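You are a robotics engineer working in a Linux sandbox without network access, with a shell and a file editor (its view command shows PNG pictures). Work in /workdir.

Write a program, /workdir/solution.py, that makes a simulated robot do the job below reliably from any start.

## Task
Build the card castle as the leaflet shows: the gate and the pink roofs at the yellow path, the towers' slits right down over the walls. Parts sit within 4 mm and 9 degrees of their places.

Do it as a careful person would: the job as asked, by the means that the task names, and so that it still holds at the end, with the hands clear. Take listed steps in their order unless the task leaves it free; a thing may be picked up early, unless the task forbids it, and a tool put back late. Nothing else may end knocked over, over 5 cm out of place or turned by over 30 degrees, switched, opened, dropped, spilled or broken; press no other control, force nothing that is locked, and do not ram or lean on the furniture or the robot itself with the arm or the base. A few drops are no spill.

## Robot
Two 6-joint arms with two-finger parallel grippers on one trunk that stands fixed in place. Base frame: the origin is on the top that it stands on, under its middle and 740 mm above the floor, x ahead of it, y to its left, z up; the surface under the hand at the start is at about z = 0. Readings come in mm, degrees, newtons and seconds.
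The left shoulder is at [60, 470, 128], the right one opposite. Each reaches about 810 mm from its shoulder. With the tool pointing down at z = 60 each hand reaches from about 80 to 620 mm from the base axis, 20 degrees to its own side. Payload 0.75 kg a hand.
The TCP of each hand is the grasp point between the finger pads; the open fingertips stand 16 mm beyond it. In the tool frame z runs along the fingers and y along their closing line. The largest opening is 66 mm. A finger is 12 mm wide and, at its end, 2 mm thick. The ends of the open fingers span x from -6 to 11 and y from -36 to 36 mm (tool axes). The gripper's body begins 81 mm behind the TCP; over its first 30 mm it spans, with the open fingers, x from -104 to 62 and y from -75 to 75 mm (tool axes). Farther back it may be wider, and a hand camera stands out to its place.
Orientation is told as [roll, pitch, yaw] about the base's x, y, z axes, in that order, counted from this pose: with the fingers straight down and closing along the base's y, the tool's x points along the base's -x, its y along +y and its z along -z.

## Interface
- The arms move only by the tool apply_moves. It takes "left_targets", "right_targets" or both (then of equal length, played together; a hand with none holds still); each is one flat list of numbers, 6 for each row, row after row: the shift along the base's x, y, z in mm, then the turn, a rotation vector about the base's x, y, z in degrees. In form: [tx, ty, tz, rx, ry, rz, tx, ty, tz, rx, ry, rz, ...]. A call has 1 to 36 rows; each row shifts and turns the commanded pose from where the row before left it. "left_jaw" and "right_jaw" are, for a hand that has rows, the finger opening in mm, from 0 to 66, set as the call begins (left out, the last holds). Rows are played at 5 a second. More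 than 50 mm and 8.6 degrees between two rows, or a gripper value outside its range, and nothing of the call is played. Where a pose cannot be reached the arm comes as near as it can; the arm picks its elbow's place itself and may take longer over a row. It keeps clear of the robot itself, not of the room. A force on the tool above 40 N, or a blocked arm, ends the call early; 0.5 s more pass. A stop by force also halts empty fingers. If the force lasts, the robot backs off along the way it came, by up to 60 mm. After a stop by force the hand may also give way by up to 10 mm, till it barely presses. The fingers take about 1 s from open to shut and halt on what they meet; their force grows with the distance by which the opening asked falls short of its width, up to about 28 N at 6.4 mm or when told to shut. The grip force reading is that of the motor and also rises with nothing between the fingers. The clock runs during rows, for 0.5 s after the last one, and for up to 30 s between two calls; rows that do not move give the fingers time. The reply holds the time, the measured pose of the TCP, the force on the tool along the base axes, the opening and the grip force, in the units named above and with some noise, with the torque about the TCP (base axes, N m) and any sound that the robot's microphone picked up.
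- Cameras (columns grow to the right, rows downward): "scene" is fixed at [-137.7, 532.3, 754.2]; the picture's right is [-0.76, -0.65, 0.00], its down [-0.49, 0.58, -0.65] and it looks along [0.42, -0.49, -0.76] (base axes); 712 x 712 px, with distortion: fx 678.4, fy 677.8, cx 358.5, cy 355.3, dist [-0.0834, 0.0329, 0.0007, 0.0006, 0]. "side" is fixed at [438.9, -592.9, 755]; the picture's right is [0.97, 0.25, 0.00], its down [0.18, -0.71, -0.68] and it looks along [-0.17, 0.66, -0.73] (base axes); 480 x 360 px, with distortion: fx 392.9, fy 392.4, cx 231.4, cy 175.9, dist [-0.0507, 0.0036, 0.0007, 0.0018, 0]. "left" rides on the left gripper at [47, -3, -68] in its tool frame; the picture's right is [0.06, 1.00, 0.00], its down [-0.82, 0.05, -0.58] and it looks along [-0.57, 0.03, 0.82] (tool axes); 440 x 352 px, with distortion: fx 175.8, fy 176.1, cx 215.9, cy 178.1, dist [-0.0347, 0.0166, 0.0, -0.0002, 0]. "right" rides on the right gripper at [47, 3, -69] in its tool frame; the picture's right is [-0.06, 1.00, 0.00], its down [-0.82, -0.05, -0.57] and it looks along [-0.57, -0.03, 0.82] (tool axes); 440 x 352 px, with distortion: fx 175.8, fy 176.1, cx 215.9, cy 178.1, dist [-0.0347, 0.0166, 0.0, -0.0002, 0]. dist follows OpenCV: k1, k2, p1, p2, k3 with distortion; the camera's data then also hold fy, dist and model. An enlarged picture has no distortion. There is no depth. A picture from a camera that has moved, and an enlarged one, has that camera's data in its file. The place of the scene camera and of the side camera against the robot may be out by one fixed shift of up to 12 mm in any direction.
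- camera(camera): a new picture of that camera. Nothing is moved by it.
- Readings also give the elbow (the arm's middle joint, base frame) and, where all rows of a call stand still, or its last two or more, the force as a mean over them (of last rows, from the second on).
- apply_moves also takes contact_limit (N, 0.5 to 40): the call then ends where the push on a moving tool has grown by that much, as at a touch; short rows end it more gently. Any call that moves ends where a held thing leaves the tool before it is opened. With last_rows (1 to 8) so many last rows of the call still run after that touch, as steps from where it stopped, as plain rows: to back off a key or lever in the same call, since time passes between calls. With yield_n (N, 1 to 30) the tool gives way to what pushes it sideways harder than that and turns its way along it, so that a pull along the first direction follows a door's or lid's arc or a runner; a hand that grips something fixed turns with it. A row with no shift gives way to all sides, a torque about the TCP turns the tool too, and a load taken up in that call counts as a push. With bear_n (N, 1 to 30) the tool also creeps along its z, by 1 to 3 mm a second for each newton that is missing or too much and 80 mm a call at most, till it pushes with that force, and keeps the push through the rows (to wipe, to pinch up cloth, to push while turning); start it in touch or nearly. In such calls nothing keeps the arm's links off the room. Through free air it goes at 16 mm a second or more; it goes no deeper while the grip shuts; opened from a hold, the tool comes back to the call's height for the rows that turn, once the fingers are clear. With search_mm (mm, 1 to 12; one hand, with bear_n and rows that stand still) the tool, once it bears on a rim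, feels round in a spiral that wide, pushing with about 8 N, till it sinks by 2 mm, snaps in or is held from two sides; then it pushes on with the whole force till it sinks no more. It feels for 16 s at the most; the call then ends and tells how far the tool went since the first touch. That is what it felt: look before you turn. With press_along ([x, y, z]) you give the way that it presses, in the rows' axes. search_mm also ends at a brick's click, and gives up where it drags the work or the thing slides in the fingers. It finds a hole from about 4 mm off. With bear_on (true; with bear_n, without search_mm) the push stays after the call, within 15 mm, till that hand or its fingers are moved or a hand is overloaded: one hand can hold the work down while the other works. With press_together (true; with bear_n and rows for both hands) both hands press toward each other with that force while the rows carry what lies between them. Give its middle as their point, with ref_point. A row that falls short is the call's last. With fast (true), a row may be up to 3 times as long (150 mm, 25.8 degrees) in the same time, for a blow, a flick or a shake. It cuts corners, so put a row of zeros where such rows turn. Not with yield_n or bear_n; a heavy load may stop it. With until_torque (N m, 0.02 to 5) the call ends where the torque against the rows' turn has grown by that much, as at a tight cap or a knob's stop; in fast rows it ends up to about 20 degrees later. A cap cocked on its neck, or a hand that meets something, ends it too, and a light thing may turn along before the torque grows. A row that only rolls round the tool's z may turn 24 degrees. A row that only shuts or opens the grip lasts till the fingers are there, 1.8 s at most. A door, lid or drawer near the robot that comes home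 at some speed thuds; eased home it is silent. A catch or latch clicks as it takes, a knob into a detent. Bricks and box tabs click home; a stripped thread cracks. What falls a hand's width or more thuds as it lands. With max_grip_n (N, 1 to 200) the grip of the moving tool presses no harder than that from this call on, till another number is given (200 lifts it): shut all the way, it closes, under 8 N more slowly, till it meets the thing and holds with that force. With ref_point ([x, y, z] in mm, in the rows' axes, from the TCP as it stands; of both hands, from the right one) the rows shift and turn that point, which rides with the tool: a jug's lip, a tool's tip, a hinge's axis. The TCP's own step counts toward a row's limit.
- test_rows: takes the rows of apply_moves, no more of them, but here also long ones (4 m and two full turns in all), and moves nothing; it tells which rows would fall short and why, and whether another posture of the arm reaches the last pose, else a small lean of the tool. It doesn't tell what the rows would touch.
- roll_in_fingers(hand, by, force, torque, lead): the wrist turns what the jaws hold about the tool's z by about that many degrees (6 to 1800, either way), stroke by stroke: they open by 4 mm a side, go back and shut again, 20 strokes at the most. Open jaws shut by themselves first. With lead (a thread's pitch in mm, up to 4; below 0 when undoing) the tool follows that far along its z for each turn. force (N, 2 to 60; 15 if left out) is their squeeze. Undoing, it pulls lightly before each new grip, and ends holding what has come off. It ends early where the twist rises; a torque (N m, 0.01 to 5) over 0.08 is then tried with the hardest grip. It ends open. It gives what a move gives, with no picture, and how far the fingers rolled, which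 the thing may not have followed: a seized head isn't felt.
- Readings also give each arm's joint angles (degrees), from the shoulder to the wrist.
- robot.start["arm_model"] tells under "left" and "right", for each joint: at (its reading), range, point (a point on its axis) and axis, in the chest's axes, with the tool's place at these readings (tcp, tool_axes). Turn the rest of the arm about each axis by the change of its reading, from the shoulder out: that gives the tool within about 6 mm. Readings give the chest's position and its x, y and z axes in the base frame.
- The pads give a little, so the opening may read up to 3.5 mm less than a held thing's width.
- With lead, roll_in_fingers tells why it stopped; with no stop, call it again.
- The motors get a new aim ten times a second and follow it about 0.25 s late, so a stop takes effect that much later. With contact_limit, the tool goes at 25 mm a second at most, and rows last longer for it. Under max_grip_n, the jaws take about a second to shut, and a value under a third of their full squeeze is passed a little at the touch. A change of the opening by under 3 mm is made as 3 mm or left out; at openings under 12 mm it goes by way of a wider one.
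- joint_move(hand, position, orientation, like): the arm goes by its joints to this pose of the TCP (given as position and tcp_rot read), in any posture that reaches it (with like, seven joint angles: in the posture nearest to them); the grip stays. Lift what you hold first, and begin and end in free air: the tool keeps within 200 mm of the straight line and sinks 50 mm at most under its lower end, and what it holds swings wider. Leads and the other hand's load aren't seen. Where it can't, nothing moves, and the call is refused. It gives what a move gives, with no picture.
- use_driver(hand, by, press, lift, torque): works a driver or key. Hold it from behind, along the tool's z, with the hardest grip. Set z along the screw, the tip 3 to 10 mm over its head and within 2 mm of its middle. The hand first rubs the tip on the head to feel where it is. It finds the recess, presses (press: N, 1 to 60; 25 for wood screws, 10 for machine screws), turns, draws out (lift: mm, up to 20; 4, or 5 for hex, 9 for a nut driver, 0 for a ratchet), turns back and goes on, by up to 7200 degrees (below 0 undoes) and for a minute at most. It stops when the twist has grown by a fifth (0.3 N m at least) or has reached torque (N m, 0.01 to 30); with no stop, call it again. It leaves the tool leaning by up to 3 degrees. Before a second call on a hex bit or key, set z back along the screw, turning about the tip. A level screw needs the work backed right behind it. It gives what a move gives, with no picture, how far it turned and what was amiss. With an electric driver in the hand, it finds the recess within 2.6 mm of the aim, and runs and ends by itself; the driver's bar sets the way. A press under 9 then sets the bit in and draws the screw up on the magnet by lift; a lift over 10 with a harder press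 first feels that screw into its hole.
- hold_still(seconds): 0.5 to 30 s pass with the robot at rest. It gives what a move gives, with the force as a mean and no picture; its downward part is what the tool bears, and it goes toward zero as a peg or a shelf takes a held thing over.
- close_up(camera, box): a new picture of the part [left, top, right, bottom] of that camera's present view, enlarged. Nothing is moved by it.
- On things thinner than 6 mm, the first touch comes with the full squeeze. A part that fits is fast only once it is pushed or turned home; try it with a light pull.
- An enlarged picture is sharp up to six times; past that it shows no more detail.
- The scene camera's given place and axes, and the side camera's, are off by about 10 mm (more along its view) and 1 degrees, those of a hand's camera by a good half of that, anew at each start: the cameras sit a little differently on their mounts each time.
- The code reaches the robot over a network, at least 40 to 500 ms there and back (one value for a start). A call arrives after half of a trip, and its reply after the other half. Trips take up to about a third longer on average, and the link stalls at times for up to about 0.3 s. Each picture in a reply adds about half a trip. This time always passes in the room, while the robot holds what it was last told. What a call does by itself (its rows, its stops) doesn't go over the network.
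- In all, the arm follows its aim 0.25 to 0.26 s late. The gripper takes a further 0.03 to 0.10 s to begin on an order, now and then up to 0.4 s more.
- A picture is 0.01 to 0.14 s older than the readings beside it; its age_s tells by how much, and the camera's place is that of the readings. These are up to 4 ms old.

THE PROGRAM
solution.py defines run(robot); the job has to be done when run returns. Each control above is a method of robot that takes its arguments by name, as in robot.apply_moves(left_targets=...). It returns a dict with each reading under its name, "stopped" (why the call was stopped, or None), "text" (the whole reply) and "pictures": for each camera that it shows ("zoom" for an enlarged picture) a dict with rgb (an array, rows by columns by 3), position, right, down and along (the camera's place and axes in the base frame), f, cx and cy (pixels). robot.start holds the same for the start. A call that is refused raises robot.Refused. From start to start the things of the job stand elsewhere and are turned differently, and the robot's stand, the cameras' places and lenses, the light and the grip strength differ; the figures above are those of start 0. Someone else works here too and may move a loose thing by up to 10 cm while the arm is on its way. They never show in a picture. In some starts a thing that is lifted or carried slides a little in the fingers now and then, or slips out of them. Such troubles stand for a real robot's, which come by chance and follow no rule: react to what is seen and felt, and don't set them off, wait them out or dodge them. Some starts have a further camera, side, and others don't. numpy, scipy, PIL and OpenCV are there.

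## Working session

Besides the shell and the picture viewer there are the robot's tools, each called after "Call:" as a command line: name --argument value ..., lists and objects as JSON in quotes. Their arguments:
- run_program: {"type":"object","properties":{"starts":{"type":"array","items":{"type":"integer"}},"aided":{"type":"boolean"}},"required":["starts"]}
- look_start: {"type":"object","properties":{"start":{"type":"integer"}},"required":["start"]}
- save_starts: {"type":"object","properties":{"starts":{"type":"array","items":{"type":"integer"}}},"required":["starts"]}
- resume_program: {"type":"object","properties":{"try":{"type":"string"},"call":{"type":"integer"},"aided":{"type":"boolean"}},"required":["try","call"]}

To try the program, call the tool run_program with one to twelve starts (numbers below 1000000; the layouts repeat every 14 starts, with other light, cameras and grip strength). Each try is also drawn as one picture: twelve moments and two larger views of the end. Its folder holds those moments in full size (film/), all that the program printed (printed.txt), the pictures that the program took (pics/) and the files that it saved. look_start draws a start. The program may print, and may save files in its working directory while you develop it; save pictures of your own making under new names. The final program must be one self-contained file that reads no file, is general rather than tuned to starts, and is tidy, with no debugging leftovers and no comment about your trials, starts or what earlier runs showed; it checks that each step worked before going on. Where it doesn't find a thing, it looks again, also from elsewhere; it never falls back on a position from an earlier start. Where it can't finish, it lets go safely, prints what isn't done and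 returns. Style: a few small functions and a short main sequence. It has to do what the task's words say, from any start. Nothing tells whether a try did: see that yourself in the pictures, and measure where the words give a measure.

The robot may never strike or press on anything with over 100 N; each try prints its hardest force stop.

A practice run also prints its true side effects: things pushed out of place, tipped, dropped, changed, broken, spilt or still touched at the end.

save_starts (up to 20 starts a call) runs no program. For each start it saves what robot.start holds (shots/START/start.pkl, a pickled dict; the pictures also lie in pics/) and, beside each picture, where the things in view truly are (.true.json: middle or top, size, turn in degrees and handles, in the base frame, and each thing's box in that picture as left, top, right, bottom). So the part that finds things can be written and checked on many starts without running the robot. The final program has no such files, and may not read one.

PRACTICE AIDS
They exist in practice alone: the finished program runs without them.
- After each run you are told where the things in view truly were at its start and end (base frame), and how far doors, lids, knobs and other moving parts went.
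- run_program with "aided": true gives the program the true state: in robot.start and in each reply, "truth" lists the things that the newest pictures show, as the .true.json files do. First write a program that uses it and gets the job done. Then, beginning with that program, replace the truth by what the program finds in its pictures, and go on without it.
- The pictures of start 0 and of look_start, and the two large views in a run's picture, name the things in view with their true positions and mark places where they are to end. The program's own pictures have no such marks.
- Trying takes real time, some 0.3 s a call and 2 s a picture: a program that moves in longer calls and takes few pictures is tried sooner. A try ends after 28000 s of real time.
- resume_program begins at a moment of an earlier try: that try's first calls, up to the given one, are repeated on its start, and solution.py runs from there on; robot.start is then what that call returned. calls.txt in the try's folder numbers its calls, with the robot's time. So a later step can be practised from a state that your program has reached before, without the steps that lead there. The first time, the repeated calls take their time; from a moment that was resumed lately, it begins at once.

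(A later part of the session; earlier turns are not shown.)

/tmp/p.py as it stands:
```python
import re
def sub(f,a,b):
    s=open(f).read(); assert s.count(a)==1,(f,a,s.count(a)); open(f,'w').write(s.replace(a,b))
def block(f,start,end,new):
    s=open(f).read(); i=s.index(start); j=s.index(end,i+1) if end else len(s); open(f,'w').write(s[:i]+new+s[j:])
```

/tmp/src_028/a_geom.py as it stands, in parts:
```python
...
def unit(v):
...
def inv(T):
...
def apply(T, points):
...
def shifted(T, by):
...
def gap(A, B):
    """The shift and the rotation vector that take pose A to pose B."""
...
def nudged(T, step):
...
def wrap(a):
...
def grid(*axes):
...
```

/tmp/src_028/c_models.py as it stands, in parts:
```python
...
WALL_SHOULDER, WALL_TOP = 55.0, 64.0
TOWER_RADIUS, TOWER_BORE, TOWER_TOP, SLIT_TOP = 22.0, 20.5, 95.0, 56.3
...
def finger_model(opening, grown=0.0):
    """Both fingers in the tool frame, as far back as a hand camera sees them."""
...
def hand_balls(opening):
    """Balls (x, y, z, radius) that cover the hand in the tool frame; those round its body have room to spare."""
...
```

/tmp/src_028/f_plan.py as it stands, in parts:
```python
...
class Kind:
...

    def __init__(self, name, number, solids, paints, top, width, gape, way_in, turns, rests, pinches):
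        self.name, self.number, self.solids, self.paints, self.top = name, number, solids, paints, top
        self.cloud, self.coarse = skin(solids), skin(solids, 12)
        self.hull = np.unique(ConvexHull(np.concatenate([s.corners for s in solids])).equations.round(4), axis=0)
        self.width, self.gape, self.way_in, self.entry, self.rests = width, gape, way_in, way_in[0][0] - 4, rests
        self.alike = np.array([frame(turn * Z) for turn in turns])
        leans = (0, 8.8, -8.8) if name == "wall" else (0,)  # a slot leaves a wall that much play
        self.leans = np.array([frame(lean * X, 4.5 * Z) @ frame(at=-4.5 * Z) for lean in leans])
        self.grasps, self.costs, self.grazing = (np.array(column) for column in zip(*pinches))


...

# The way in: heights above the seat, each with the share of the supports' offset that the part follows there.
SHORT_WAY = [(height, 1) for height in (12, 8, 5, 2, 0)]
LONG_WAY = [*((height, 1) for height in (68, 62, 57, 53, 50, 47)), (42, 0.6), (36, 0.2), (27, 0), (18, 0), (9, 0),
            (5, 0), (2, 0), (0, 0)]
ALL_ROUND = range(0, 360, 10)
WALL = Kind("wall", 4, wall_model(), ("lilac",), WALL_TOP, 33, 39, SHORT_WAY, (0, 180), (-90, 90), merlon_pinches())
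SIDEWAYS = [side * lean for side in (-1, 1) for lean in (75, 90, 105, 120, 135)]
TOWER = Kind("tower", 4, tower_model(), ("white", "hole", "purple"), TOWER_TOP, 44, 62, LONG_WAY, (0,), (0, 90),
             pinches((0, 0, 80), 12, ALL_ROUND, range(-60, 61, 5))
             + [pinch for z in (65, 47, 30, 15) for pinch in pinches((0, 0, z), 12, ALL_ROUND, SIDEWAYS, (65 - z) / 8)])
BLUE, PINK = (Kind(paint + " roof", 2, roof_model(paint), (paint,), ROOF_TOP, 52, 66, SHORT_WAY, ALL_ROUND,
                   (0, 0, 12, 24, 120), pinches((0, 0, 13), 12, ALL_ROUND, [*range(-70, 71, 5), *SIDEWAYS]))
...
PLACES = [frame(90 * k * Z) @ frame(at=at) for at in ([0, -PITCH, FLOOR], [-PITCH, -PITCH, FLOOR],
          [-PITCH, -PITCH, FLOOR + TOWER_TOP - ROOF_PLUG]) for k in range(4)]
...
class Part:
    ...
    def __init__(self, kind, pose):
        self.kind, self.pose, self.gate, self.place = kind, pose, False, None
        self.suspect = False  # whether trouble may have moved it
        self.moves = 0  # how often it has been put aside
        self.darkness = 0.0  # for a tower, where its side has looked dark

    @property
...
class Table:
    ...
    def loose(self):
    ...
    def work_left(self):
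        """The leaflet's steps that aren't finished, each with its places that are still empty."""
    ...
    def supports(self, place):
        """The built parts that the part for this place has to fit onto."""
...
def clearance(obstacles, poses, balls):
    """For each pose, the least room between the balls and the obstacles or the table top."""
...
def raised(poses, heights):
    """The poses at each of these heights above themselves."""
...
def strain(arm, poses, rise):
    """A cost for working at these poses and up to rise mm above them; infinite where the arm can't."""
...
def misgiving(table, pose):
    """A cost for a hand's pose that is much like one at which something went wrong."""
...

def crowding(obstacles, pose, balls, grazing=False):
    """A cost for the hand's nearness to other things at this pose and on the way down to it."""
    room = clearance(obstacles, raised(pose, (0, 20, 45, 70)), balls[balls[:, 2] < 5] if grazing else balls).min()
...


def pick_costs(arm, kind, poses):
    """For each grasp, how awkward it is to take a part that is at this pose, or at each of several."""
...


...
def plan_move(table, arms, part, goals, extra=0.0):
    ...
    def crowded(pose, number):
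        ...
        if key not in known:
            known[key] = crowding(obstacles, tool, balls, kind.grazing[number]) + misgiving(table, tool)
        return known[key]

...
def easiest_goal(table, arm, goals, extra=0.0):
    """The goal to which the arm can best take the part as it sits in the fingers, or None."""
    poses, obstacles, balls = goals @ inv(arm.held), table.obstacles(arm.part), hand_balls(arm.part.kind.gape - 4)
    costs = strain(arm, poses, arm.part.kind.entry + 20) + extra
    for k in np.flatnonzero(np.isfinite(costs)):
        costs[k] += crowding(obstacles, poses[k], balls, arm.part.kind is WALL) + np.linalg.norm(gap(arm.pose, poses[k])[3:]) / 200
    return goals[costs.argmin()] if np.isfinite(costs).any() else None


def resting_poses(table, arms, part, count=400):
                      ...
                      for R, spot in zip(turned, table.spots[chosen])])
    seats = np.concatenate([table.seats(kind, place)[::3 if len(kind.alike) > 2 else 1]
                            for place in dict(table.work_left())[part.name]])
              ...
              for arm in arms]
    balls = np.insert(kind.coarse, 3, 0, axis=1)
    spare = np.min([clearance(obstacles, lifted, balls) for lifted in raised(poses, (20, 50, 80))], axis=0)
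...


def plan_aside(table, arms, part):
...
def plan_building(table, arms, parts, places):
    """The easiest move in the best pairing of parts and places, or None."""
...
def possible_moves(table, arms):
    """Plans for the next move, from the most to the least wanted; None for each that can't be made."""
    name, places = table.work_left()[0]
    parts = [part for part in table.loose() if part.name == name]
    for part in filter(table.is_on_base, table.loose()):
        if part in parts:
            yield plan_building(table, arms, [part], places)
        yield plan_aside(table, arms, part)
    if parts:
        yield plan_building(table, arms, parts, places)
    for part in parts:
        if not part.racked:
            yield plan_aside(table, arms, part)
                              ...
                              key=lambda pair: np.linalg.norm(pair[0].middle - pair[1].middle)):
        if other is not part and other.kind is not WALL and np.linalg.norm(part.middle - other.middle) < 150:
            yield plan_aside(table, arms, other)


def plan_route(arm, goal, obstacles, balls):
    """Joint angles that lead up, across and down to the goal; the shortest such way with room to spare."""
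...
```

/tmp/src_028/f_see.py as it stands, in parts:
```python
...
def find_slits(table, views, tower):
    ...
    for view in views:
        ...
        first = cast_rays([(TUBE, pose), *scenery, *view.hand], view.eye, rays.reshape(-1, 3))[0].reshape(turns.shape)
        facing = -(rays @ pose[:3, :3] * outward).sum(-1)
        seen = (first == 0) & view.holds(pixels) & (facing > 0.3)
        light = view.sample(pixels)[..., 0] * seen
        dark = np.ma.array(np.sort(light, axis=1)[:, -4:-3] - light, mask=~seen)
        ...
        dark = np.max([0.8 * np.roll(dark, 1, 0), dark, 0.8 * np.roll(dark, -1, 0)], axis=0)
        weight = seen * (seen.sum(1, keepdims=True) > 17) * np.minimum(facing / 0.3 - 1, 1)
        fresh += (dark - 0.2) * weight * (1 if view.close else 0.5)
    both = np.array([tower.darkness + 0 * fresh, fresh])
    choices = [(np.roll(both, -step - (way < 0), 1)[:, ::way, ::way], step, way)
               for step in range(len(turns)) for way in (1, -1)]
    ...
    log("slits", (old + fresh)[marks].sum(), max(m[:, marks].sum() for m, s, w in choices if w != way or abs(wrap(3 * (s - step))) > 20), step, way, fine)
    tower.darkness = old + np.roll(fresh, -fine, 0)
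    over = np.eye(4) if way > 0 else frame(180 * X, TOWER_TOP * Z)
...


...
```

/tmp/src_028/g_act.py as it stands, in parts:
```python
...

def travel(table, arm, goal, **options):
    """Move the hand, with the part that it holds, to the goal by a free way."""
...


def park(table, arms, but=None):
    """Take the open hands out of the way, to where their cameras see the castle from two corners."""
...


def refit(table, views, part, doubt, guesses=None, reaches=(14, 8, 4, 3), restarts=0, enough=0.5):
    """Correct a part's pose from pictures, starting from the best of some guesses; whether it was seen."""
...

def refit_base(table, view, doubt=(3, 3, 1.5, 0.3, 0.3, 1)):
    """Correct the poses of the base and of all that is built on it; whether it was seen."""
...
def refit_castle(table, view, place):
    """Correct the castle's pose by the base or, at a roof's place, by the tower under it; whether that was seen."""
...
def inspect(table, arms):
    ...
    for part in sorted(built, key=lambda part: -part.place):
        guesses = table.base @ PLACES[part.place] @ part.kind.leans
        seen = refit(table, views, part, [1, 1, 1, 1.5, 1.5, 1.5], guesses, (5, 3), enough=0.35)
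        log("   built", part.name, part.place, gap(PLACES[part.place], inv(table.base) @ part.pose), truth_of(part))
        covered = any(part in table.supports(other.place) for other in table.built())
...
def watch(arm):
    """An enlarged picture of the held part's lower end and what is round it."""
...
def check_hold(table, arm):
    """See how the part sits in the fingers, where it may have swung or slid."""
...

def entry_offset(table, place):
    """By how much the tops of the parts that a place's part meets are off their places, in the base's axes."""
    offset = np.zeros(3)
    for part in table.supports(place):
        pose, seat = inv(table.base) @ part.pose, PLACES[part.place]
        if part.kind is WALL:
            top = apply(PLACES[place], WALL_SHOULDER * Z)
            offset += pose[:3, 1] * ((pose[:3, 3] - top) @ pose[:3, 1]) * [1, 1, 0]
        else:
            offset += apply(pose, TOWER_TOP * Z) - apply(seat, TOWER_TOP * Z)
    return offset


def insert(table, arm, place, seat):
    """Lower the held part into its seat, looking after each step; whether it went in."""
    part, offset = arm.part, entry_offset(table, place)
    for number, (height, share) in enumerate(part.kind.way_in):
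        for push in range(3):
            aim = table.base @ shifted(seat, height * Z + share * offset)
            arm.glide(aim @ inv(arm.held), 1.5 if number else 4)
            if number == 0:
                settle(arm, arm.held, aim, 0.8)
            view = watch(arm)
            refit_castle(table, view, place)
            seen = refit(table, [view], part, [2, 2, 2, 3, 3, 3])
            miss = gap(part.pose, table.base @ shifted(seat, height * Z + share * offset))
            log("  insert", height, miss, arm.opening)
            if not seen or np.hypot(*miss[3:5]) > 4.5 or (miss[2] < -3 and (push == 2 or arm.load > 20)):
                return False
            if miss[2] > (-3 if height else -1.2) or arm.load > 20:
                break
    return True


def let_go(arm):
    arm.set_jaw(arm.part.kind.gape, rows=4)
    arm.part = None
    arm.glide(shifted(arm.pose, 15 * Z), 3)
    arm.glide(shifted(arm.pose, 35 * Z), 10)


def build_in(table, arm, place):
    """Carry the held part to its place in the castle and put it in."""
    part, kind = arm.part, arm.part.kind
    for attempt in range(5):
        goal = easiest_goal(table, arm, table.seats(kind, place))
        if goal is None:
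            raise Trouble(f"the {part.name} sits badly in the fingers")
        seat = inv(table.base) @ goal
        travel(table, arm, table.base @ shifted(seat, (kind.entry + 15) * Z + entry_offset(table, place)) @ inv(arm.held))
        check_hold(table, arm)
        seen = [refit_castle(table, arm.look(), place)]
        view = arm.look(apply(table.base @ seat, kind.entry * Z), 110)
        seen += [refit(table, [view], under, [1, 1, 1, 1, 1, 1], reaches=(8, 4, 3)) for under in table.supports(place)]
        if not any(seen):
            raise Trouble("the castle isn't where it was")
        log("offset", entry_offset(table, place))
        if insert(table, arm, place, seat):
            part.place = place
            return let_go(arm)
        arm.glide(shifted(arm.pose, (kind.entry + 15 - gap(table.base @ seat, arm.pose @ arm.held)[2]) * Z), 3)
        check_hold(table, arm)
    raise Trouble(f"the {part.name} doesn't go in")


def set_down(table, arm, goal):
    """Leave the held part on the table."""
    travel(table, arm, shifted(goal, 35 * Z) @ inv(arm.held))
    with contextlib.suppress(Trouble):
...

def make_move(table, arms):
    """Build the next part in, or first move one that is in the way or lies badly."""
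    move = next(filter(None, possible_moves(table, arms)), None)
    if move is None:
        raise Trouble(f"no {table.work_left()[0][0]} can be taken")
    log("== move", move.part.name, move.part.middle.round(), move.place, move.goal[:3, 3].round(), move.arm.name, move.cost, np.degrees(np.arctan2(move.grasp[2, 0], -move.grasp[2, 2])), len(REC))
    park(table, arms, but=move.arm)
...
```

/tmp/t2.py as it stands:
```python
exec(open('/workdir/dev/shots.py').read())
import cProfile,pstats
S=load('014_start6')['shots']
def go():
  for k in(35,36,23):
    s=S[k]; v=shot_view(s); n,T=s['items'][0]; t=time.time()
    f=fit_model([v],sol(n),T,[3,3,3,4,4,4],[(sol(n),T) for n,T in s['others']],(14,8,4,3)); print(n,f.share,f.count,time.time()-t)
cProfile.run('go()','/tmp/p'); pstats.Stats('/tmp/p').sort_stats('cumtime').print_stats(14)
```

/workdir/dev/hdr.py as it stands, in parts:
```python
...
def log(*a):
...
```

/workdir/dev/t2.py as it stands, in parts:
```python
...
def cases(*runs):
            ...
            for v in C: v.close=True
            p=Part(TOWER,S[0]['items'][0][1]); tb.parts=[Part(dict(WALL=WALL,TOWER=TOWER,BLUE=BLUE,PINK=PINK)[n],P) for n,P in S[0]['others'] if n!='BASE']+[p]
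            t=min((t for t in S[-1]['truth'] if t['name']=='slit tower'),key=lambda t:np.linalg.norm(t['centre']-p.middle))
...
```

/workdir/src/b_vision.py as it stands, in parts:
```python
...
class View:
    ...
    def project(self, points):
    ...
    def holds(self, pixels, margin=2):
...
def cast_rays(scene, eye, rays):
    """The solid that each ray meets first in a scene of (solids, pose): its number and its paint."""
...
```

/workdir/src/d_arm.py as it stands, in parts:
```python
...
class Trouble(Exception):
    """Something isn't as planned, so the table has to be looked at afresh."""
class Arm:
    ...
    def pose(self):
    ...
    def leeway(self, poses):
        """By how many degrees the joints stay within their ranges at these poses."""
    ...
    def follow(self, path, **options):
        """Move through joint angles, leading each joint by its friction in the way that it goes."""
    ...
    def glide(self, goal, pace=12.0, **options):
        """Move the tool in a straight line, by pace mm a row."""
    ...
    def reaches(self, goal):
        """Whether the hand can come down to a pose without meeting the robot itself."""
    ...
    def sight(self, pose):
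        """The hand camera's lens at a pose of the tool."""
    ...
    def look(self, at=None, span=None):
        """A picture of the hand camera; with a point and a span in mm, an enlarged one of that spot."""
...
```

```bash
cd /workdir; sed -i "s/if n!='BASE'\]+\[p\]/if n not in ('BASE','RACK')]+[p]/" dev/t2.py; OMP_NUM_THREADS=1 python3 dev/t3.py; python3 - <<'E'
exec(open('/tmp/p.py').read())
f='src/f_see.py'
sub(f,'''        facing = -(rays @ pose[:3, :3] * outward).sum(-1)
        seen = (first == 0) & view.holds(pixels) & (facing > 0.3)
''','''        facing = -(unit(rays @ pose[:3, :3] * [1, 1, 0.6]) * outward).sum(-1)
        seen = (first == 0) & view.holds(pixels) & (facing > 0.3)
''')
sub(f,"(seen.sum(1, keepdims=True) > 17)","(seen.sum(1, keepdims=True) > 11)")
E
OMP_NUM_THREADS=1 python3 dev/t3.py
```

```text
t0   35 e  -4    58 e   3    12 e   0  L 34 e   0  L 11 e   0
t1    6 e   0    17 e  -3  L 76 e   3  L  6 e  -0    19 e  -0  L 18 e  -0    27 e  -0
t2   32 e  -5    61 e   0  L 38 e   0  L125 e   0    14 e   1    41 e  -3    44 e  -0    50 e   3    62 e  -3
t3   38 e   0    43 e  -0    29 e   0    49 e  -3
t4   17 e   1    53 e  -0    11 e  -0    23 e  -2
t5   17 e   1    13 e   6  L  9 e   0  L 41 e  -0    44 e   4    37 e   4  L 10 e  -0    47 e   1    44 e  -1
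t6   31 e  -3    41 e   4    38 e   1    59 e   1
t7   63 e  -3    50 e  -3    65 e   3  L  7 e   0  L  0 e   0  L  3 e  -0  L  4 e  -0  L  0 e -90  L  3 e -90  L  2 e -90
15    6 e   0    15 e  -0  L 69 e   3  L 10 e   0
18   19 e   1    64 e   0     9 e  -0    23 e  -2
19    0 e   1    14 e   6  L 26 e   0  L 44 e   0
22   49 e   1    43 e  -0    21 e  -3    26 e   4
23   26 e  -1    64 e  -1    14 e   0    22 e  -0
25    6 e  -1    12 e  -1    32 e   3    23 e   3
26   35 e   3  L  4 e   0  L 38 e   0  L  0 e   0
13   46 e  -1    29 e  -4    14 e  -5  L 22 e   0
margins [ 0.    2.05  4.84 11.57 26.13] err [0.84 4.09 6.43]
t0   44 e  -4    88 e   3    24 e   0  L 37 e   0  L 11 e   0
t1   16 e   0    33 e  -3  L 86 e   3  L 10 e  -0    32 e  -0  L 22 e  -0    29 e  -0
t2   43 e  -2    65 e   0  L 45 e   0  L128 e  -3    20 e   1    53 e  -3    60 e  -0    66 e   3    80 e   0
t3   62 e   0    52 e  -0    40 e   0    57 e  -0
t4   33 e   1    65 e  -0    18 e  -0    40 e   1
t5   27 e   1    41 e   3  L 11 e   0  L 42 e  -0    60 e   4    59 e   1  L 10 e  -0    57 e   1    60 e  -1
t6   43 e  -3    51 e   4    51 e   1    83 e   1
t7   71 e  -0    64 e  -3    77 e   3  L  7 e   0  L  1 e   0  L  2 e  -0  L  4 e  -0  L  0 e -90  L  3 e -90  L  1 e -90
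15   14 e   3    29 e  -3  L 76 e   3  L 14 e   0
18   36 e   1    72 e   0    15 e  -0    40 e   1
19    9 e   1    36 e   6  L 29 e   0  L 45 e   0
22   56 e   1    55 e  -0    38 e  -3    40 e   1
23   35 e  -1    74 e  -1    28 e   0    33 e   3
25   15 e  -1    25 e  -1    46 e  -0    34 e   0
26   45 e   3  L  7 e   0  L 43 e   0  L  2 e  90
13   54 e  -1    49 e  -1    26 e  -2  L 23 e   0
margins [ 0.23  2.48  7.65 21.52 39.85] err [0.82 3.35 6.36]
```

```bash
cd /workdir; python3 - <<'E'
exec(open('/tmp/p.py').read())
f='src/f_see.py'
block(f,'''    choices = [(np.roll(both''','''    tower.darkness = old''','''    choices = {(step, way): np.roll(both, -step - (way < 0), 1)[:, ::way, ::way]
               for step in range(len(turns)) for way in (1, -1)}
    scores = {key: maps[:, marks].sum() for key, maps in choices.items()}
    step, way = max(scores, key=scores.get)
    rival = max(score for (s, w), score in scores.items() if w != way or abs(wrap(3 * (s - step))) > 20)
    tower.sure, (old, fresh) = scores[step, way] > rival + 6, choices[step, way]
    fine = max(range(-8, 9), key=lambda k: np.roll(np.maximum(fresh, 0) + 0.15 * old, -k, 0)[marks].sum())
    log("slits", scores[step, way], rival, step, way, fine)
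''')

f='src/f_plan.py'
block(f,'''# The way in''','''ALL_ROUND''','''# The way in: heights above the seat, each with the share of the supports' offset that the part follows there.
# A tower sets leaning walls upright while their tops are in the wide mouths of its slits.
SHORT_WAY = [(height, 1) for height in (20, 16, 12, 8, 5, 2, 0)]
LONG_WAY = [*((height, 1) for height in (72, 67, 62, 58, 54, 51)), (50, 0.65), (49.5, 0.3),
            *((height, 0) for height in (49, 44, 36, 27, 18, 10, 6, 3, 0))]
''')
sub(f,'''paints, top, width, gape, way_in, turns''','''paints, top, width, gape, turns''')
sub(f,'''        self.width, self.gape, self.way_in, self.entry, self.rests = width, gape, way_in, way_in[0][0] - 4, rests
''','''        self.width, self.gape, self.rests = width, gape, rests
        self.way_in, self.entry = (LONG_WAY, WALL_TOP) if name == "tower" else (SHORT_WAY, 8.2)
''')
sub(f,"33, 39, SHORT_WAY, ","33, 39, ")
sub(f,"44, 62, LONG_WAY, ","44, 62, ")
sub(f,"52, 66, SHORT_WAY, ","52, 66, ")
sub(f,'''        self.darkness = 0.0  # for a tower, where its side has looked dark
''','''        self.darkness, self.sure = 0.0, True  # where a tower's side has looked dark; whether that settles its turn
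''')
block(f,'def crowding(','def pick_costs','''def crowding(obstacles, poses, balls, grazing=False):
    """Costs for the hand's nearness to other things at these poses and on the way down to them."""
    way = raised(poses, (0, 20, 45, 70)).reshape(-1, 4, 4)
    room = clearance(obstacles, way, balls[balls[:, 2] < 5] if grazing else balls).reshape(4, -1).min(0)
    return np.where(room < 1, np.inf, np.clip(8 - room, 0, None) / 3)


def seating_costs(table, arm, part):
    """For each grasp, how awkward it is to put a part in at the easiest of the places that are left for it."""
    kind, obstacles = part.kind, table.obstacles(part)
    seats = np.concatenate([table.seats(kind, place)[:2] for place in dict(table.work_left())[part.name]])
    poses = seats[:, None] @ kind.grasps
    costs = strain(arm, poses, kind.entry + 20)
    costs[np.isfinite(costs)] += crowding(obstacles, poses[np.isfinite(costs)], hand_balls(kind.gape))
    if len(kind.alike) > 2:  # it may go in turned any way
        leans = kind.grasps[:, 2, [0, 2]].round(3) @ [1, 1e3]
        return np.array([costs[:, leans == lean].min() for lean in leans])
    return costs.min(0)


''')
sub(f,"known[key] = crowding(obstacles, tool, balls, kind.grazing[number]) + misgiving(table, tool)","known[key] = crowding(obstacles, tool, balls, kind.grazing[number])[0] + misgiving(table, tool)")
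block(f,'''    costs = strain(arm, poses, arm.part.kind.entry + 20) + extra''','''    return goals[costs''','''    costs = (strain(arm, poses, arm.part.kind.entry + 20) + crowding(obstacles, poses, balls, arm.part.kind is WALL)
             + [np.linalg.norm(gap(arm.pose, pose)[3:]) / 200 + misgiving(table, pose) for pose in poses] + extra)
''')
block(f,'''    seats = np.concatenate([table.seats(kind, place)[::3''','''    balls = np.insert(kind.coarse''','''    upending = np.where(kind.grasps[:, 2, 2] < -0.55, 6, np.inf)  # the grasps by which it can be stood up
    onward = [(pick_costs(arm, kind, poses) + np.minimum(seating_costs(table, arm, part), upending)).min(1)
              for arm in arms]
''')
sub(f,'''    parts = [part for part in table.loose() if part.name == name]
    for part in filter(table.is_on_base, table.loose()):
        if part in parts:
            yield plan_building(table, arms, [part], places)
        yield plan_aside(table, arms, part)
    if parts:
        yield plan_building(table, arms, parts, places)
''','''    parts = [part for part in table.loose() if part.name == name]
    ready = [part for part in parts if part.sure or part.moves > 1]
    for part in filter(table.is_on_base, table.loose()):
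        if part in ready:
            yield plan_building(table, arms, [part], places)
        yield plan_aside(table, arms, part)
    if ready:
        yield plan_building(table, arms, ready, places)
''')
sub(f,'''        if other is not part and other.kind is not WALL and np.linalg.norm(part.middle - other.middle) < 150:
''','''        near = 0 < np.linalg.norm(part.middle - other.middle) < 150
        if near and other.kind is not WALL and other.moves < 2:
''')

f='src/g_act.py'
block(f,'def travel(','def park(','''def bulk(arm):
    """Balls that cover the hand and what it holds."""
    held = [np.insert(apply(arm.held, arm.part.kind.coarse), 3, 3.0, axis=1)] if arm.part else []
    return np.concatenate([hand_balls(arm.opening), *held])


def travel(table, arm, goal, **options):
    """Move the hand, with the part that it holds, to the goal by a free way."""
    route = plan_route(arm, goal, table.obstacles(arm.part), bulk(arm))
    if route is None:
        raise Trouble("there is no free way")
    arm.follow(route, **options)


''')
sub(f,'''def refit_base(''','''def refit_built(table, views, part):
    """Correct the pose of a part in the castle, where a wall may lean either way; whether it was seen."""
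    guesses = table.base @ PLACES[part.place] @ part.kind.leans
    return refit(table, views, part, [1, 1, 1, 1.5, 1.5, 1.5], guesses, (5, 3), enough=0.35)


def refit_base(''')
sub(f,'''        guesses = table.base @ PLACES[part.place] @ part.kind.leans
        seen = refit(table, views, part, [1, 1, 1, 1.5, 1.5, 1.5], guesses, (5, 3), enough=0.35)
        log("   built"''','''        seen = refit_built(table, views, part)
        log("   built"''')
block(f,'def entry_offset(','def let_go(','''def entry_offset(table, place):
    """The shift and turn (base's axes) that bring a place's part over the tops of the parts that it has to meet."""
    offset = np.zeros(6)
    for part in table.supports(place):
        pose, seat = inv(table.base) @ part.pose, PLACES[part.place]
        if part.kind is WALL:
            top = apply(PLACES[place], WALL_SHOULDER * Z)
            offset[:3] += seat[:3, 1] * ((pose[:3, 3] - top) @ pose[:3, 1]) * np.sign(pose[:3, 1] @ seat[:3, 1])
        else:
            offset[:3] += apply(pose, TOWER_TOP * Z) - apply(seat, TOWER_TOP * Z)
    return offset


def vantage(table, arm, near, points):
    """A free pose, not far from another one, from which the hand camera sees the points past the held part."""
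    steps = table.rng.normal([0, 0, 40, 0, 0, 0], [50, 50, 25, 12, 12, 12], (400, 6))
    poses = np.array([nudged(near, step) for step in steps])
    free = (arm.leeway(poses) > 2) & (clearance(table.obstacles(arm.part), poses, bulk(arm)) > 20)

    def merit(pose):
        lens, hand = arm.sight(pose), [(arm.part.kind.solids, pose @ arm.held), (finger_model(arm.opening), pose)]
        hidden = cast_rays(hand, lens.eye, unit(points - lens.eye))[0] >= 0
        return (lens.holds(lens.project(points), 20) & ~hidden).mean() - np.linalg.norm(gap(near, pose) * [1, 1, 1, 4, 4, 4]) / 500

    return max(poses[free][:100], key=merit, default=near)


def size_up(table, arm, place, hover):
    """From beside a place, correct the poses of the castle and of the parts that the held one has to meet."""
    spot = table.base @ PLACES[place]
    travel(table, arm, vantage(table, arm, hover, apply(spot, grid([-20, 10, 40], [-20, 10, 40], [0, arm.part.kind.entry]))))
    arm.part.pose = arm.pose @ arm.held
    if not refit_castle(table, arm.look(), place):
        raise Trouble("the castle isn't where it was")
    view = arm.look(apply(spot, [15, 15, 0.6 * arm.part.kind.entry]), 170)
    refit_castle(table, view, place)
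    for part in table.supports(place):
        refit_built(table, [view], part)


def insert(table, arm, place, seat):
    """Lower the held part into its seat, looking after each step; whether it went in."""
    part, offset = arm.part, entry_offset(table, place)
    log("offset", offset[:3] @ seat[:3, :3])
    for number, (height, share) in enumerate(part.kind.way_in):
        aim = shifted(nudged(seat, share * offset), height * Z)
        for _ in range(3):
            arm.glide(table.base @ aim @ inv(arm.held), 1.5 if number else 4)
            view = watch(arm)
            refit_castle(table, view, place)
            seen = refit(table, [view], part, [2, 2, 2, 3, 3, 3])
            miss, slide = gap(part.pose, table.base @ aim), gap(arm.pose @ arm.held, part.pose)
            log("  insert", height, miss, round(arm.load))
            if not seen or np.hypot(*slide[3:5]) > 7:
                return False
            free = height > part.kind.entry and miss[2] < height - part.kind.entry
            if free or (miss[2] > -2 and np.abs(slide).max() > 2):
                arm.held = inv(arm.pose) @ part.pose
            astray = free and height < part.kind.entry + 5 and np.hypot(*miss[:2]) > 1.5
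            if arm.load > 20 or (miss[2] > (-2 if height else -1.2) and not astray):
                break
        if miss[2] < -3:
            return False
    return True


''')
block(f,'def build_in(','def set_down(','''def build_in(table, arm, place):
    """Carry the held part to its place in the castle and put it in."""
    part, kind, unseen = arm.part, arm.part.kind, False
    for attempt in range(6):
        goal = easiest_goal(table, arm, table.seats(kind, place))
        if goal is None:
            raise Trouble(f"the {part.name} sits badly in the fingers")
        seat = inv(table.base) @ goal
        if kind is TOWER or unseen:
            size_up(table, arm, place, shifted(goal, (kind.entry + 20) * Z) @ inv(arm.held))
        over = shifted(nudged(seat, entry_offset(table, place)), (kind.entry + 20) * Z)
        travel(table, arm, table.base @ over @ inv(arm.held))
        check_hold(table, arm)
        if np.abs(gap(part.pose, table.base @ over)[3:]).max() > 8:
            continue
        if not (refit_castle(table, arm.look(), place) or kind is TOWER or unseen):
            unseen = True
        elif insert(table, arm, place, seat):
            part.place = place
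            return let_go(arm)
        else:
            arm.glide(shifted(arm.pose, (kind.entry + 20 - gap(table.base @ seat, arm.pose @ arm.held)[2]) * Z), 3)
            check_hold(table, arm)
    raise Trouble(f"the {part.name} doesn't go in")


''')
sub(f,'''def make_move(table, arms):
    """Build the next part in, or first move one that is in the way or lies badly."""
    move = next(filter(None, possible_moves(table, arms)), None)
    if move is None:
        raise Trouble(f"no {table.work_left()[0][0]} can be taken")
''','''def choose_move(table, arms):
    """The most wanted move that an arm can really make."""
    for _ in range(8):
        move = next(filter(None, possible_moves(table, arms)), None)
        if move is None:
            break
        barred = [pose for pose in (move.part.pose @ move.grasp, move.goal @ move.grasp) if not move.arm.reaches(pose)]
        if not barred:
            return move
        log("barred", [pose[:3, 3].round() for pose in barred])
        table.mishaps += 3 * barred
    raise Trouble(f"no {table.work_left()[0][0]} can be taken")


def make_move(table, arms):
    """Build the next part in, or first move one that is in the way or lies badly."""
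    move = choose_move(table, arms)
''')
E
cat dev/p1.py; OMP_NUM_THREADS=1 timeout 550 python3 dev/p1.py "[2,7]" 2>&1 | cut -c1-170 | tail -40
```

```text
exec(open('/workdir/dev/d2.py').read().split("def one")[0])
class R:
    Refused=KeyError
    def __init__(s,n): s.start=pickle.load(open(f'/workdir/shots/{n}/start.pkl','rb'))
    def joint_move(s,**k): raise KeyError
def one(s):
    tb=Table(); _,V,tb.base,T=survey(f'017_start{s}'); arms=[Arm(R(0),n) for n in('left','right')]; clear(_,V)
    vo=getvotes(s,V); tb.leaflet=find_leaflet(V,vo,tb.rng)
    tb.parts=[Part({k.name:k for k in KINDS}[n],p) for n,p in pickle.load(open(f'/tmp/tb_{s}.pkl','rb'))]
    W=tb.of_kind(WALL); max(W,key=lambda w:door_darkness(tb,V,w)).gate=True
    vo=Votes(V,tb.parts); tb.spots=resting_spots(tb,vo); pickle.dump((vo.flat_spots(),tb.spots),open(f'/tmp/spots_{s}.pkl','wb'))
    out=[]; t0=time.time()
    while tb.work_left() and len(out)<22:
        m=next(filter(None,possible_moves(tb,arms)),None)
        if m is None: out.append('NONE'); break
        lean=np.degrees(np.arctan2(m.grasp[2,0],-m.grasp[2,2]))
        out.append(f"{m.part.name[0]}{m.place if m.place is not None else '[t%.0f>%.0f,%.0f,t%.0f]'%(m.part.tilt,*m.goal[:2,3],angle(m.goal[:3,2],Z))}{m.arm.name[0]}{m.cost:.0f}/{lean:.0f}"+'G'*int(m.grazing)+'L'*int(m.part.tilt>30))
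        m.part.pose,m.part.place=m.goal,m.place
    return f"{s} {len(tb.spots)} "+' '.join(out)+f" {time.time()-t0:.0f}s"
if __name__=='__main__':
    with Pool(2) as P: print(*P.map(one,eval(sys.argv[1]),1),sep='\n')
2 1778 t[t75>216,174,t0]r11/-50L g0l0/-35 w3l0/-30 w2l1/-15 w1l3/-45 t7l0/-20 t5r0/-25 t6l0/-25 t[t89>246,-396,t0]r8/-75L t4r0/-35 b10r0/-20 b11r0/-35 p9r0/-25 p8r1/-40 3
7 2844 g0r0/-20 w2r0/-30 w3r2/-20 w1r2/-30 t4r0/-20 t6l0/-30 t5r1/-40 t[t90>17,180,t90]l45/-135L t[t90>48,185,t90]l44/-135L t[t90>25,195,t90]l42/-135L t[t90>14,252,t90]l4
```

```bash
cd /workdir && ls && wc -l src/*.py && cat dev/mk.sh && cat src/a_geom.py src/b_vision.py
```

```text
__pycache__
dev
mont.py
pics
runs
shots
show_true.py
solution.py
src
start0
   63 src/a_geom.py
  238 src/b_vision.py
  112 src/c_models.py
  191 src/d_arm.py
   97 src/e_calib.py
  340 src/f_plan.py
  253 src/f_see.py
  363 src/g_act.py
  119 src/h_main.py
 1776 total
#!/bin/bash
cd /workdir; cat src/*.py dev/hdr.py "$@" > solution.py; python3 -m py_compile solution.py && wc -l solution.py
import contextlib
import itertools

import cv2
import numpy as np
from scipy.ndimage import gaussian_filter, map_coordinates
from scipy.optimize import least_squares
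from scipy.spatial import ConvexHull, cKDTree
from scipy.spatial.transform import Rotation

# ---------------------------------------------------------------- geometry (mm, degrees)

X, Y, Z = np.eye(3)


def unit(v):
    return v / np.maximum(np.linalg.norm(v, axis=-1, keepdims=True), 1e-9)


def frame(turn=(0, 0, 0), at=(0, 0, 0)):
    """A 4 x 4 pose from a rotation (matrix or rotation vector) and a place."""
    T = np.eye(4)
    T[:3, :3] = turn if np.ndim(turn) == 2 else cv2.Rodrigues(np.radians(np.asarray(turn, float)))[0]
    T[:3, 3] = at
    return T


def inv(T):
    return np.linalg.inv(T)


def apply(T, points):
    return np.asarray(points, float) @ T[:3, :3].T + T[:3, 3]


def shifted(T, by):
    return frame(at=by) @ T


def gap(A, B):
    """The shift and the rotation vector that take pose A to pose B."""
    turn = Rotation.from_matrix(B[:3, :3] @ A[:3, :3].T).as_rotvec(degrees=True)
    return np.r_[B[:3, 3] - A[:3, 3], turn]


def nudged(T, step):
    return frame(frame(step[3:])[:3, :3] @ T[:3, :3], T[:3, 3] + step[:3])


def angle(a, b):
    return np.degrees(np.arccos(np.clip(unit(a) @ unit(b), -1, 1)))


def heading(v):
    return np.degrees(np.arctan2(v[1], v[0]))


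def wrap(a):
    return (a + 180) % 360 - 180


def grid(*axes):
    return np.stack(np.meshgrid(*axes, indexing="ij"), -1).reshape(-1, len(axes)).astype(float)


# ---------------------------------------------------------------- pictures and colours

# Each paint is a stretch in the plane of log(red / green), log(blue / green), with a spread.
PAINTS = {
    "green": ((-0.25, -0.17), (-0.42, -0.32), 0.08),
    "wood": ((0.13, -0.20), (0.28, -0.48), 0.08),
    "yellow": ((0.14, -0.55), (0.25, -1.00), 0.08),
    "white": ((0.03, -0.01), (0.08, -0.08), 0.045),
    "rim": ((0.01, -0.02), (0.10, -0.06), 0.07),
    "table": ((0.00, 0.03), (-0.02, 0.08), 0.03),
    "lilac": ((0.13, 0.04), (0.13, 0.15), 0.05),
    "purple": ((0.15, 0.38), (0.42, 0.90), 0.10),
    "pink": ((0.50, 0.26), (0.95, 0.48), 0.11),
    "blue": ((-0.38, 0.22), (-0.75, 0.38), 0.11),
    "hole": ((0.05, -0.10), (0.30, -0.50), 0.12),
    "black": ((0.00, 0.00), (0.03, 0.00), 0.12),
}
NAMES = list(PAINTS)


def likeness(colour, paint):
    """How much like the paint (0 to 1) colours of [log brightness, two tints] are."""
    start, end, spread = PAINTS[paint]
    way = np.subtract(end, start, dtype=np.float32)
    off = colour[..., 1:] - np.float32(start)
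    off = off - np.clip(off @ way / (way @ way), 0, 1)[..., None] * way
    light = colour[..., 0]
    glare = np.clip((light - 5.2) / 0.25, 0, 1)  # it washes tints out
    fitting = (4.45 - light if paint in ("hole", "black") else light - 3.6) / 0.4
    fitting = np.clip(fitting, 0, 1) * (1 - glare * (paint == "table"))
    return np.exp(-(off ** 2).sum(-1) / (2 * (spread + 0.04 * glare * (paint != "lilac")) ** 2)) * fitting


class View:
    """A picture, its lens, and the camera's pose."""

    def __init__(self, picture, pose=None, cast=(0, 0)):
        rgb = cv2.GaussianBlur(picture["rgb"].astype(np.float32), (0, 0), 0.6) + 8
        log = np.log(rgb)
        self.colour = np.dstack([np.log(rgb.mean(2)), log[..., 0] - log[..., 1] - cast[0],
                                 log[..., 2] - log[..., 1] - cast[1]]).astype(np.float32)
        self.size = np.array(rgb.shape[1::-1])
        self.focal = np.array([picture["f"], picture.get("fy", picture["f"])])
        self.centre = np.array([picture["cx"], picture["cy"]])
        self.dist = np.array(picture.get("dist", np.zeros(5)), float)
        axes = np.array([picture["right"], picture["down"], picture["along"]]).T
        self.pose = frame(Rotation.from_matrix(axes).as_matrix(), picture["position"]) if pose is None else pose
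        self.hand = []
        self.picture = picture  # dev

    @property
    def eye(self):
        return self.pose[:3, 3]

    def move(self, change):
        self.pose, self.hand = change @ self.pose, [(solids, change @ pose) for solids, pose in self.hand]

    def project(self, points):
        local = (points - self.eye) @ self.pose[:3, :3]
        flat = np.clip(local[..., :2] / np.maximum(local[..., 2:], 1e-3), -2, 2)
        x, y = flat[..., 0], flat[..., 1]
        k1, k2, p1, p2, _ = self.dist
        rr = x * x + y * y
        swell = 1 + rr * (k1 + rr * k2)
        bent = np.stack([x * swell + 2 * p1 * x * y + p2 * (rr + 2 * x * x),
                         y * swell + 2 * p2 * x * y + p1 * (rr + 2 * y * y)], -1)
        return bent * self.focal + self.centre

    def rays(self, pixels):
        flat = ((pixels - self.centre) / self.focal).reshape(-1, 1, 2)
        flat = cv2.undistortPoints(flat, np.eye(3), self.dist).reshape(-1, 2)
        return unit(np.c_[flat, np.ones(len(flat))] @ self.pose[:3, :3].T)

    def holds(self, pixels, margin=2):
        return ((pixels > margin) & (pixels < self.size - 1 - margin)).all(-1)

    def sample(self, pixels, image=None):
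        image = self.colour if image is None else image
        flat = pixels.astype(np.float32).reshape(-1, 2)
        flat = np.r_[flat, np.zeros((-len(flat) % 1024, 2), np.float32)].reshape(-1, 1024, 2)
        got = cv2.remap(image, flat, None, cv2.INTER_LINEAR, borderMode=cv2.BORDER_REPLICATE)
        return got.reshape(-1, *image.shape[2:])[:pixels.size // 2].reshape(pixels.shape[:-1] + image.shape[2:])


# ---------------------------------------------------------------- models made of convex solids

class Solid:
    """The convex hull of some corners in one paint, with points strung along its edges."""

    def __init__(self, paint, corners, traced=True, spacing=3.0):
        corners = np.asarray(corners, float)
        hull = ConvexHull(corners)
        self.paint, self.corners = NAMES.index(paint), corners[hull.vertices]
        self.planes = np.unique(hull.equations.round(5), axis=0)
        self.middle = self.corners.mean(0)
        self.radius = np.linalg.norm(self.corners - self.middle, axis=1).max()
        edges = []
        for face, others in enumerate(hull.neighbors if traced else []):
            for k, other in enumerate(others):
                normals = hull.equations[[face, other], :3]
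                if face < other and normals[0] @ normals[1] < 0.99999:
                    a, b = corners[np.delete(hull.simplices[face], k)]
                    length = np.linalg.norm(b - a)
                    count = int(np.ceil(length / spacing)) if length > 0.6 else 0
                    edges += [[a + (b - a) * (i + 0.5) / count, (b - a) / length, *normals] for i in range(count)]
        self.edges = np.array(edges).reshape(-1, 4, 3)

    def depth(self, eye, rays):
        """How far each ray from the eye runs before it enters the solid."""
        slope = rays @ self.planes[:, :3].T
        cross = -(self.planes[:, :3] @ eye + self.planes[:, 3]) / np.where(slope == 0, 1e-12, slope)
        enter = np.where(slope < 0, cross, 0).max(1)
        return np.where(enter < np.where(slope >= 0, cross, np.inf).min(1), enter, np.inf)


def outside(planes, points):
    """About how far points lie outside a convex shape; below zero inside it."""
    return (points @ planes[:, :3].T + planes[:, 3]).max(-1)


def cast_rays(scene, eye, rays):
    """The solid that each ray meets first in a scene of (solids, pose): its number and its paint."""
    nearest, number, paint = np.full(len(rays), np.inf), np.full(len(rays), -1), np.full(len(rays), -1)
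    count = 0
    for solids, pose in scene:
        local_eye, local_rays = (eye - pose[:3, 3]) @ pose[:3, :3], rays @ pose[:3, :3]
        middles = np.array([solid.middle for solid in solids]) - local_eye
        spare = (middles ** 2).sum(1) - [solid.radius ** 2 for solid in solids]
        passing = (middles @ local_rays.T) ** 2 > spare[:, None]
        for k in np.flatnonzero(passing.any(1)):
            near = np.flatnonzero(passing[k])
            depth = solids[k].depth(local_eye, local_rays[near])
            hit = near[depth < nearest[near]]
            nearest[hit], number[hit], paint[hit] = depth[depth < nearest[near]], count + k, solids[k].paint
        count += len(solids)
    return number, paint


def outline(view, solids, pose, others=()):
    """The model's visible outline points: place, outward direction in the picture, paint inside and outside."""
    eye, rows, owners = apply(inv(pose), view.eye), [], []
    for number, solid in enumerate(solids):
        facing = np.einsum("ijk,ik->ij", solid.edges[:, 2:], eye - solid.edges[:, 0])
        rows.append(solid.edges[facing[:, 0] * facing[:, 1] < 0])
        owners += [number] * len(rows[-1])
    rows, owners = np.concatenate(rows), np.array(owners, int)
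    points = apply(pose, rows[:, 0])
    pixels = view.project(points)
    along = unit(view.project(apply(pose, rows[:, 0] + 0.1 * rows[:, 1])) - pixels)
    out = along[:, ::-1] * [1, -1]
    bulge = view.project(apply(pose, rows[:, 0] + 0.1 * unit(rows[:, 2] + rows[:, 3]))) - pixels
    out *= np.sign((bulge * out).sum(1))[:, None]
    keep = np.flatnonzero(view.holds(pixels, 4))
    keep = keep[np.unique((pixels[keep] // 2.5) @ [1, 1000], return_index=True)[1]]
    if not len(keep):
        return rows[keep, 0], out[keep], owners[keep], owners[keep]
    scene = [(solids, pose), *others, *view.hand]
    rays = view.rays(np.r_[pixels[keep] - 1.2 * out[keep], pixels[keep] + 1.5 * out[keep]])
    number, paint = (a.reshape(2, -1) for a in cast_rays(scene, view.eye, rays))
    seen = (number[0] == owners[keep]) & (paint[0] != paint[1]) & (paint[1] != NAMES.index("black"))
    return rows[keep[seen], 0], out[keep[seen]], paint[0, seen], paint[1, seen]


def edge_offsets(view, pixels, out, inside, outside, reach):
    """Across each outline point, the best few colour steps: their offsets in pixels and their merits."""
    steps = np.arange(-reach - 3, reach + 3.1, 0.5)
    lines = pixels[:, None] + steps[None, :, None] * out[:, None]
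    side = (out[:, ::-1] * [1, -1])[:, None]
    colour = sum(view.sample(lines + k * side) for k in (-1, 0, 1)) / 3
    own, next_to = np.zeros(colour.shape[:2]), np.full(colour.shape[:2], 1.0)
    for paint in set(inside) | set(outside[outside >= 0]):
        for like, lines_of in ((own, inside == paint), (next_to, outside == paint)):
            like[lines_of] = likeness(colour[lines_of], NAMES[paint])
            if NAMES[paint] == "lilac":  # green light off the base turns it grey
                like[lines_of] = np.maximum(like[lines_of], 0.55 * likeness(colour[lines_of], "table"))
            if NAMES[paint] == "hole":  # light may fall into it
                light = colour[lines_of, :, 0]
                like[lines_of] = np.maximum(like[lines_of], np.clip(2 * (light.max(1)[:, None] - light) - 0.2, 0, 0.7))
    linear = np.exp(colour[..., :1] + np.dstack([colour[..., 1], 0 * colour[..., 1], colour[..., 2]])
                    - colour[..., 1:].sum(-1, keepdims=True) / 3)
    rise = np.linalg.norm(linear[:, 7:-5] - linear[:, 5:-7], axis=-1)
    step = np.linalg.norm((colour[:, 9:-3] - colour[:, 3:-9]) * [1, 2.5, 2.5], axis=-1)
    before, after = np.maximum(own[:, :-12], own[:, 2:-10]), np.minimum(own[:, 12:], own[:, 10:-2])
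    beyond = np.maximum(next_to[:, 12:], next_to[:, 10:-2])
    merit = np.clip(step / 0.3 - 0.15, 0, 1) * before * (1 - 0.75 * after) * (0.4 + 0.6 * beyond)
    merit *= view.holds(lines[:, 6:-6], 1)
    low, top, high = rise[:, :-2], rise[:, 1:-1], rise[:, 2:]
    merit = merit[:, 1:-1] * ((top >= low) & (top > high))
    place = steps[7:-7] + 0.25 * np.clip((high - low) / np.maximum(2 * top - low - high, 1e-6), -1, 1)
    best = np.argsort(-merit, axis=1)[:, :3]
    return np.take_along_axis(place, best, 1), np.take_along_axis(merit, best, 1)


class Fit:
    """A fitted pose, the share of its outline that was found, their number and how firmly they fix it."""

    def __init__(self, pose, share=0.0, count=0, firmness=np.zeros((6, 6))):
        self.pose, self.share, self.count, self.firmness = pose, share, count, firmness


def pixel_rates(view, points, out, origin):
    """How far outline points move outward in the picture for each mm and degree that the model moves."""
    moved = view.project(points[:, None] + 0.01 * np.eye(3)) - view.project(points)[:, None]
    shift = np.einsum("ijk,ik->ij", moved, out) / 0.01
    return np.c_[shift, np.radians(np.cross(points - origin, shift))]


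def fit_model(views, solids, guess, doubt, others=(), reaches=(8, 4, 3), start=None):
    """Move a model onto its edges in the pictures; doubt is the guess's spread in mm and degrees."""
    prior = np.diag(1 / np.square(doubt, dtype=float)) if np.ndim(doubt) == 1 else doubt
    pose, result = guess if start is None else start, Fit(guess)
    for reach in reaches:
        marks = []
        for view in views:
            points, out, inside, outside = outline(view, solids, pose, others)
            if len(points):
                pixels = view.project(apply(pose, points))
                offsets, merits = edge_offsets(view, pixels, out, inside, outside, reach)
                marks.append((view, points, out, offsets + (pixels * out).sum(1)[:, None], merits))
        if not marks:
            return Fit(guess)
        merits = np.concatenate([m[4] for m in marks])
        for width in np.geomspace(reach * 0.7, max(0.6, reach * 0.2), 6):
            misses = np.concatenate([found - (view.project(apply(pose, points)) * out).sum(1)[:, None]
                                     for view, points, out, found, _ in marks])
            rates = np.concatenate([pixel_rates(view, apply(pose, points), out, pose[:3, 3])
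                                    for view, points, out, _, _ in marks])
            weights = merits / (1 + (misses / width) ** 2) ** 2
            best = np.arange(len(misses)), weights.argmax(1)
            trust = weights[best] * 0.3 / max(1, width) ** 2
            firmness = rates.T @ (rates * trust[:, None])
            pull = rates.T @ (trust * misses[best]) + prior @ gap(pose, guess)
            pose = nudged(pose, np.linalg.solve(firmness + prior, pull))
        good = (np.abs(misses[best]) < 1.2) & (merits[best] > 0.15)
        result = Fit(pose, good.mean(), good.sum(), firmness)
    return result
```

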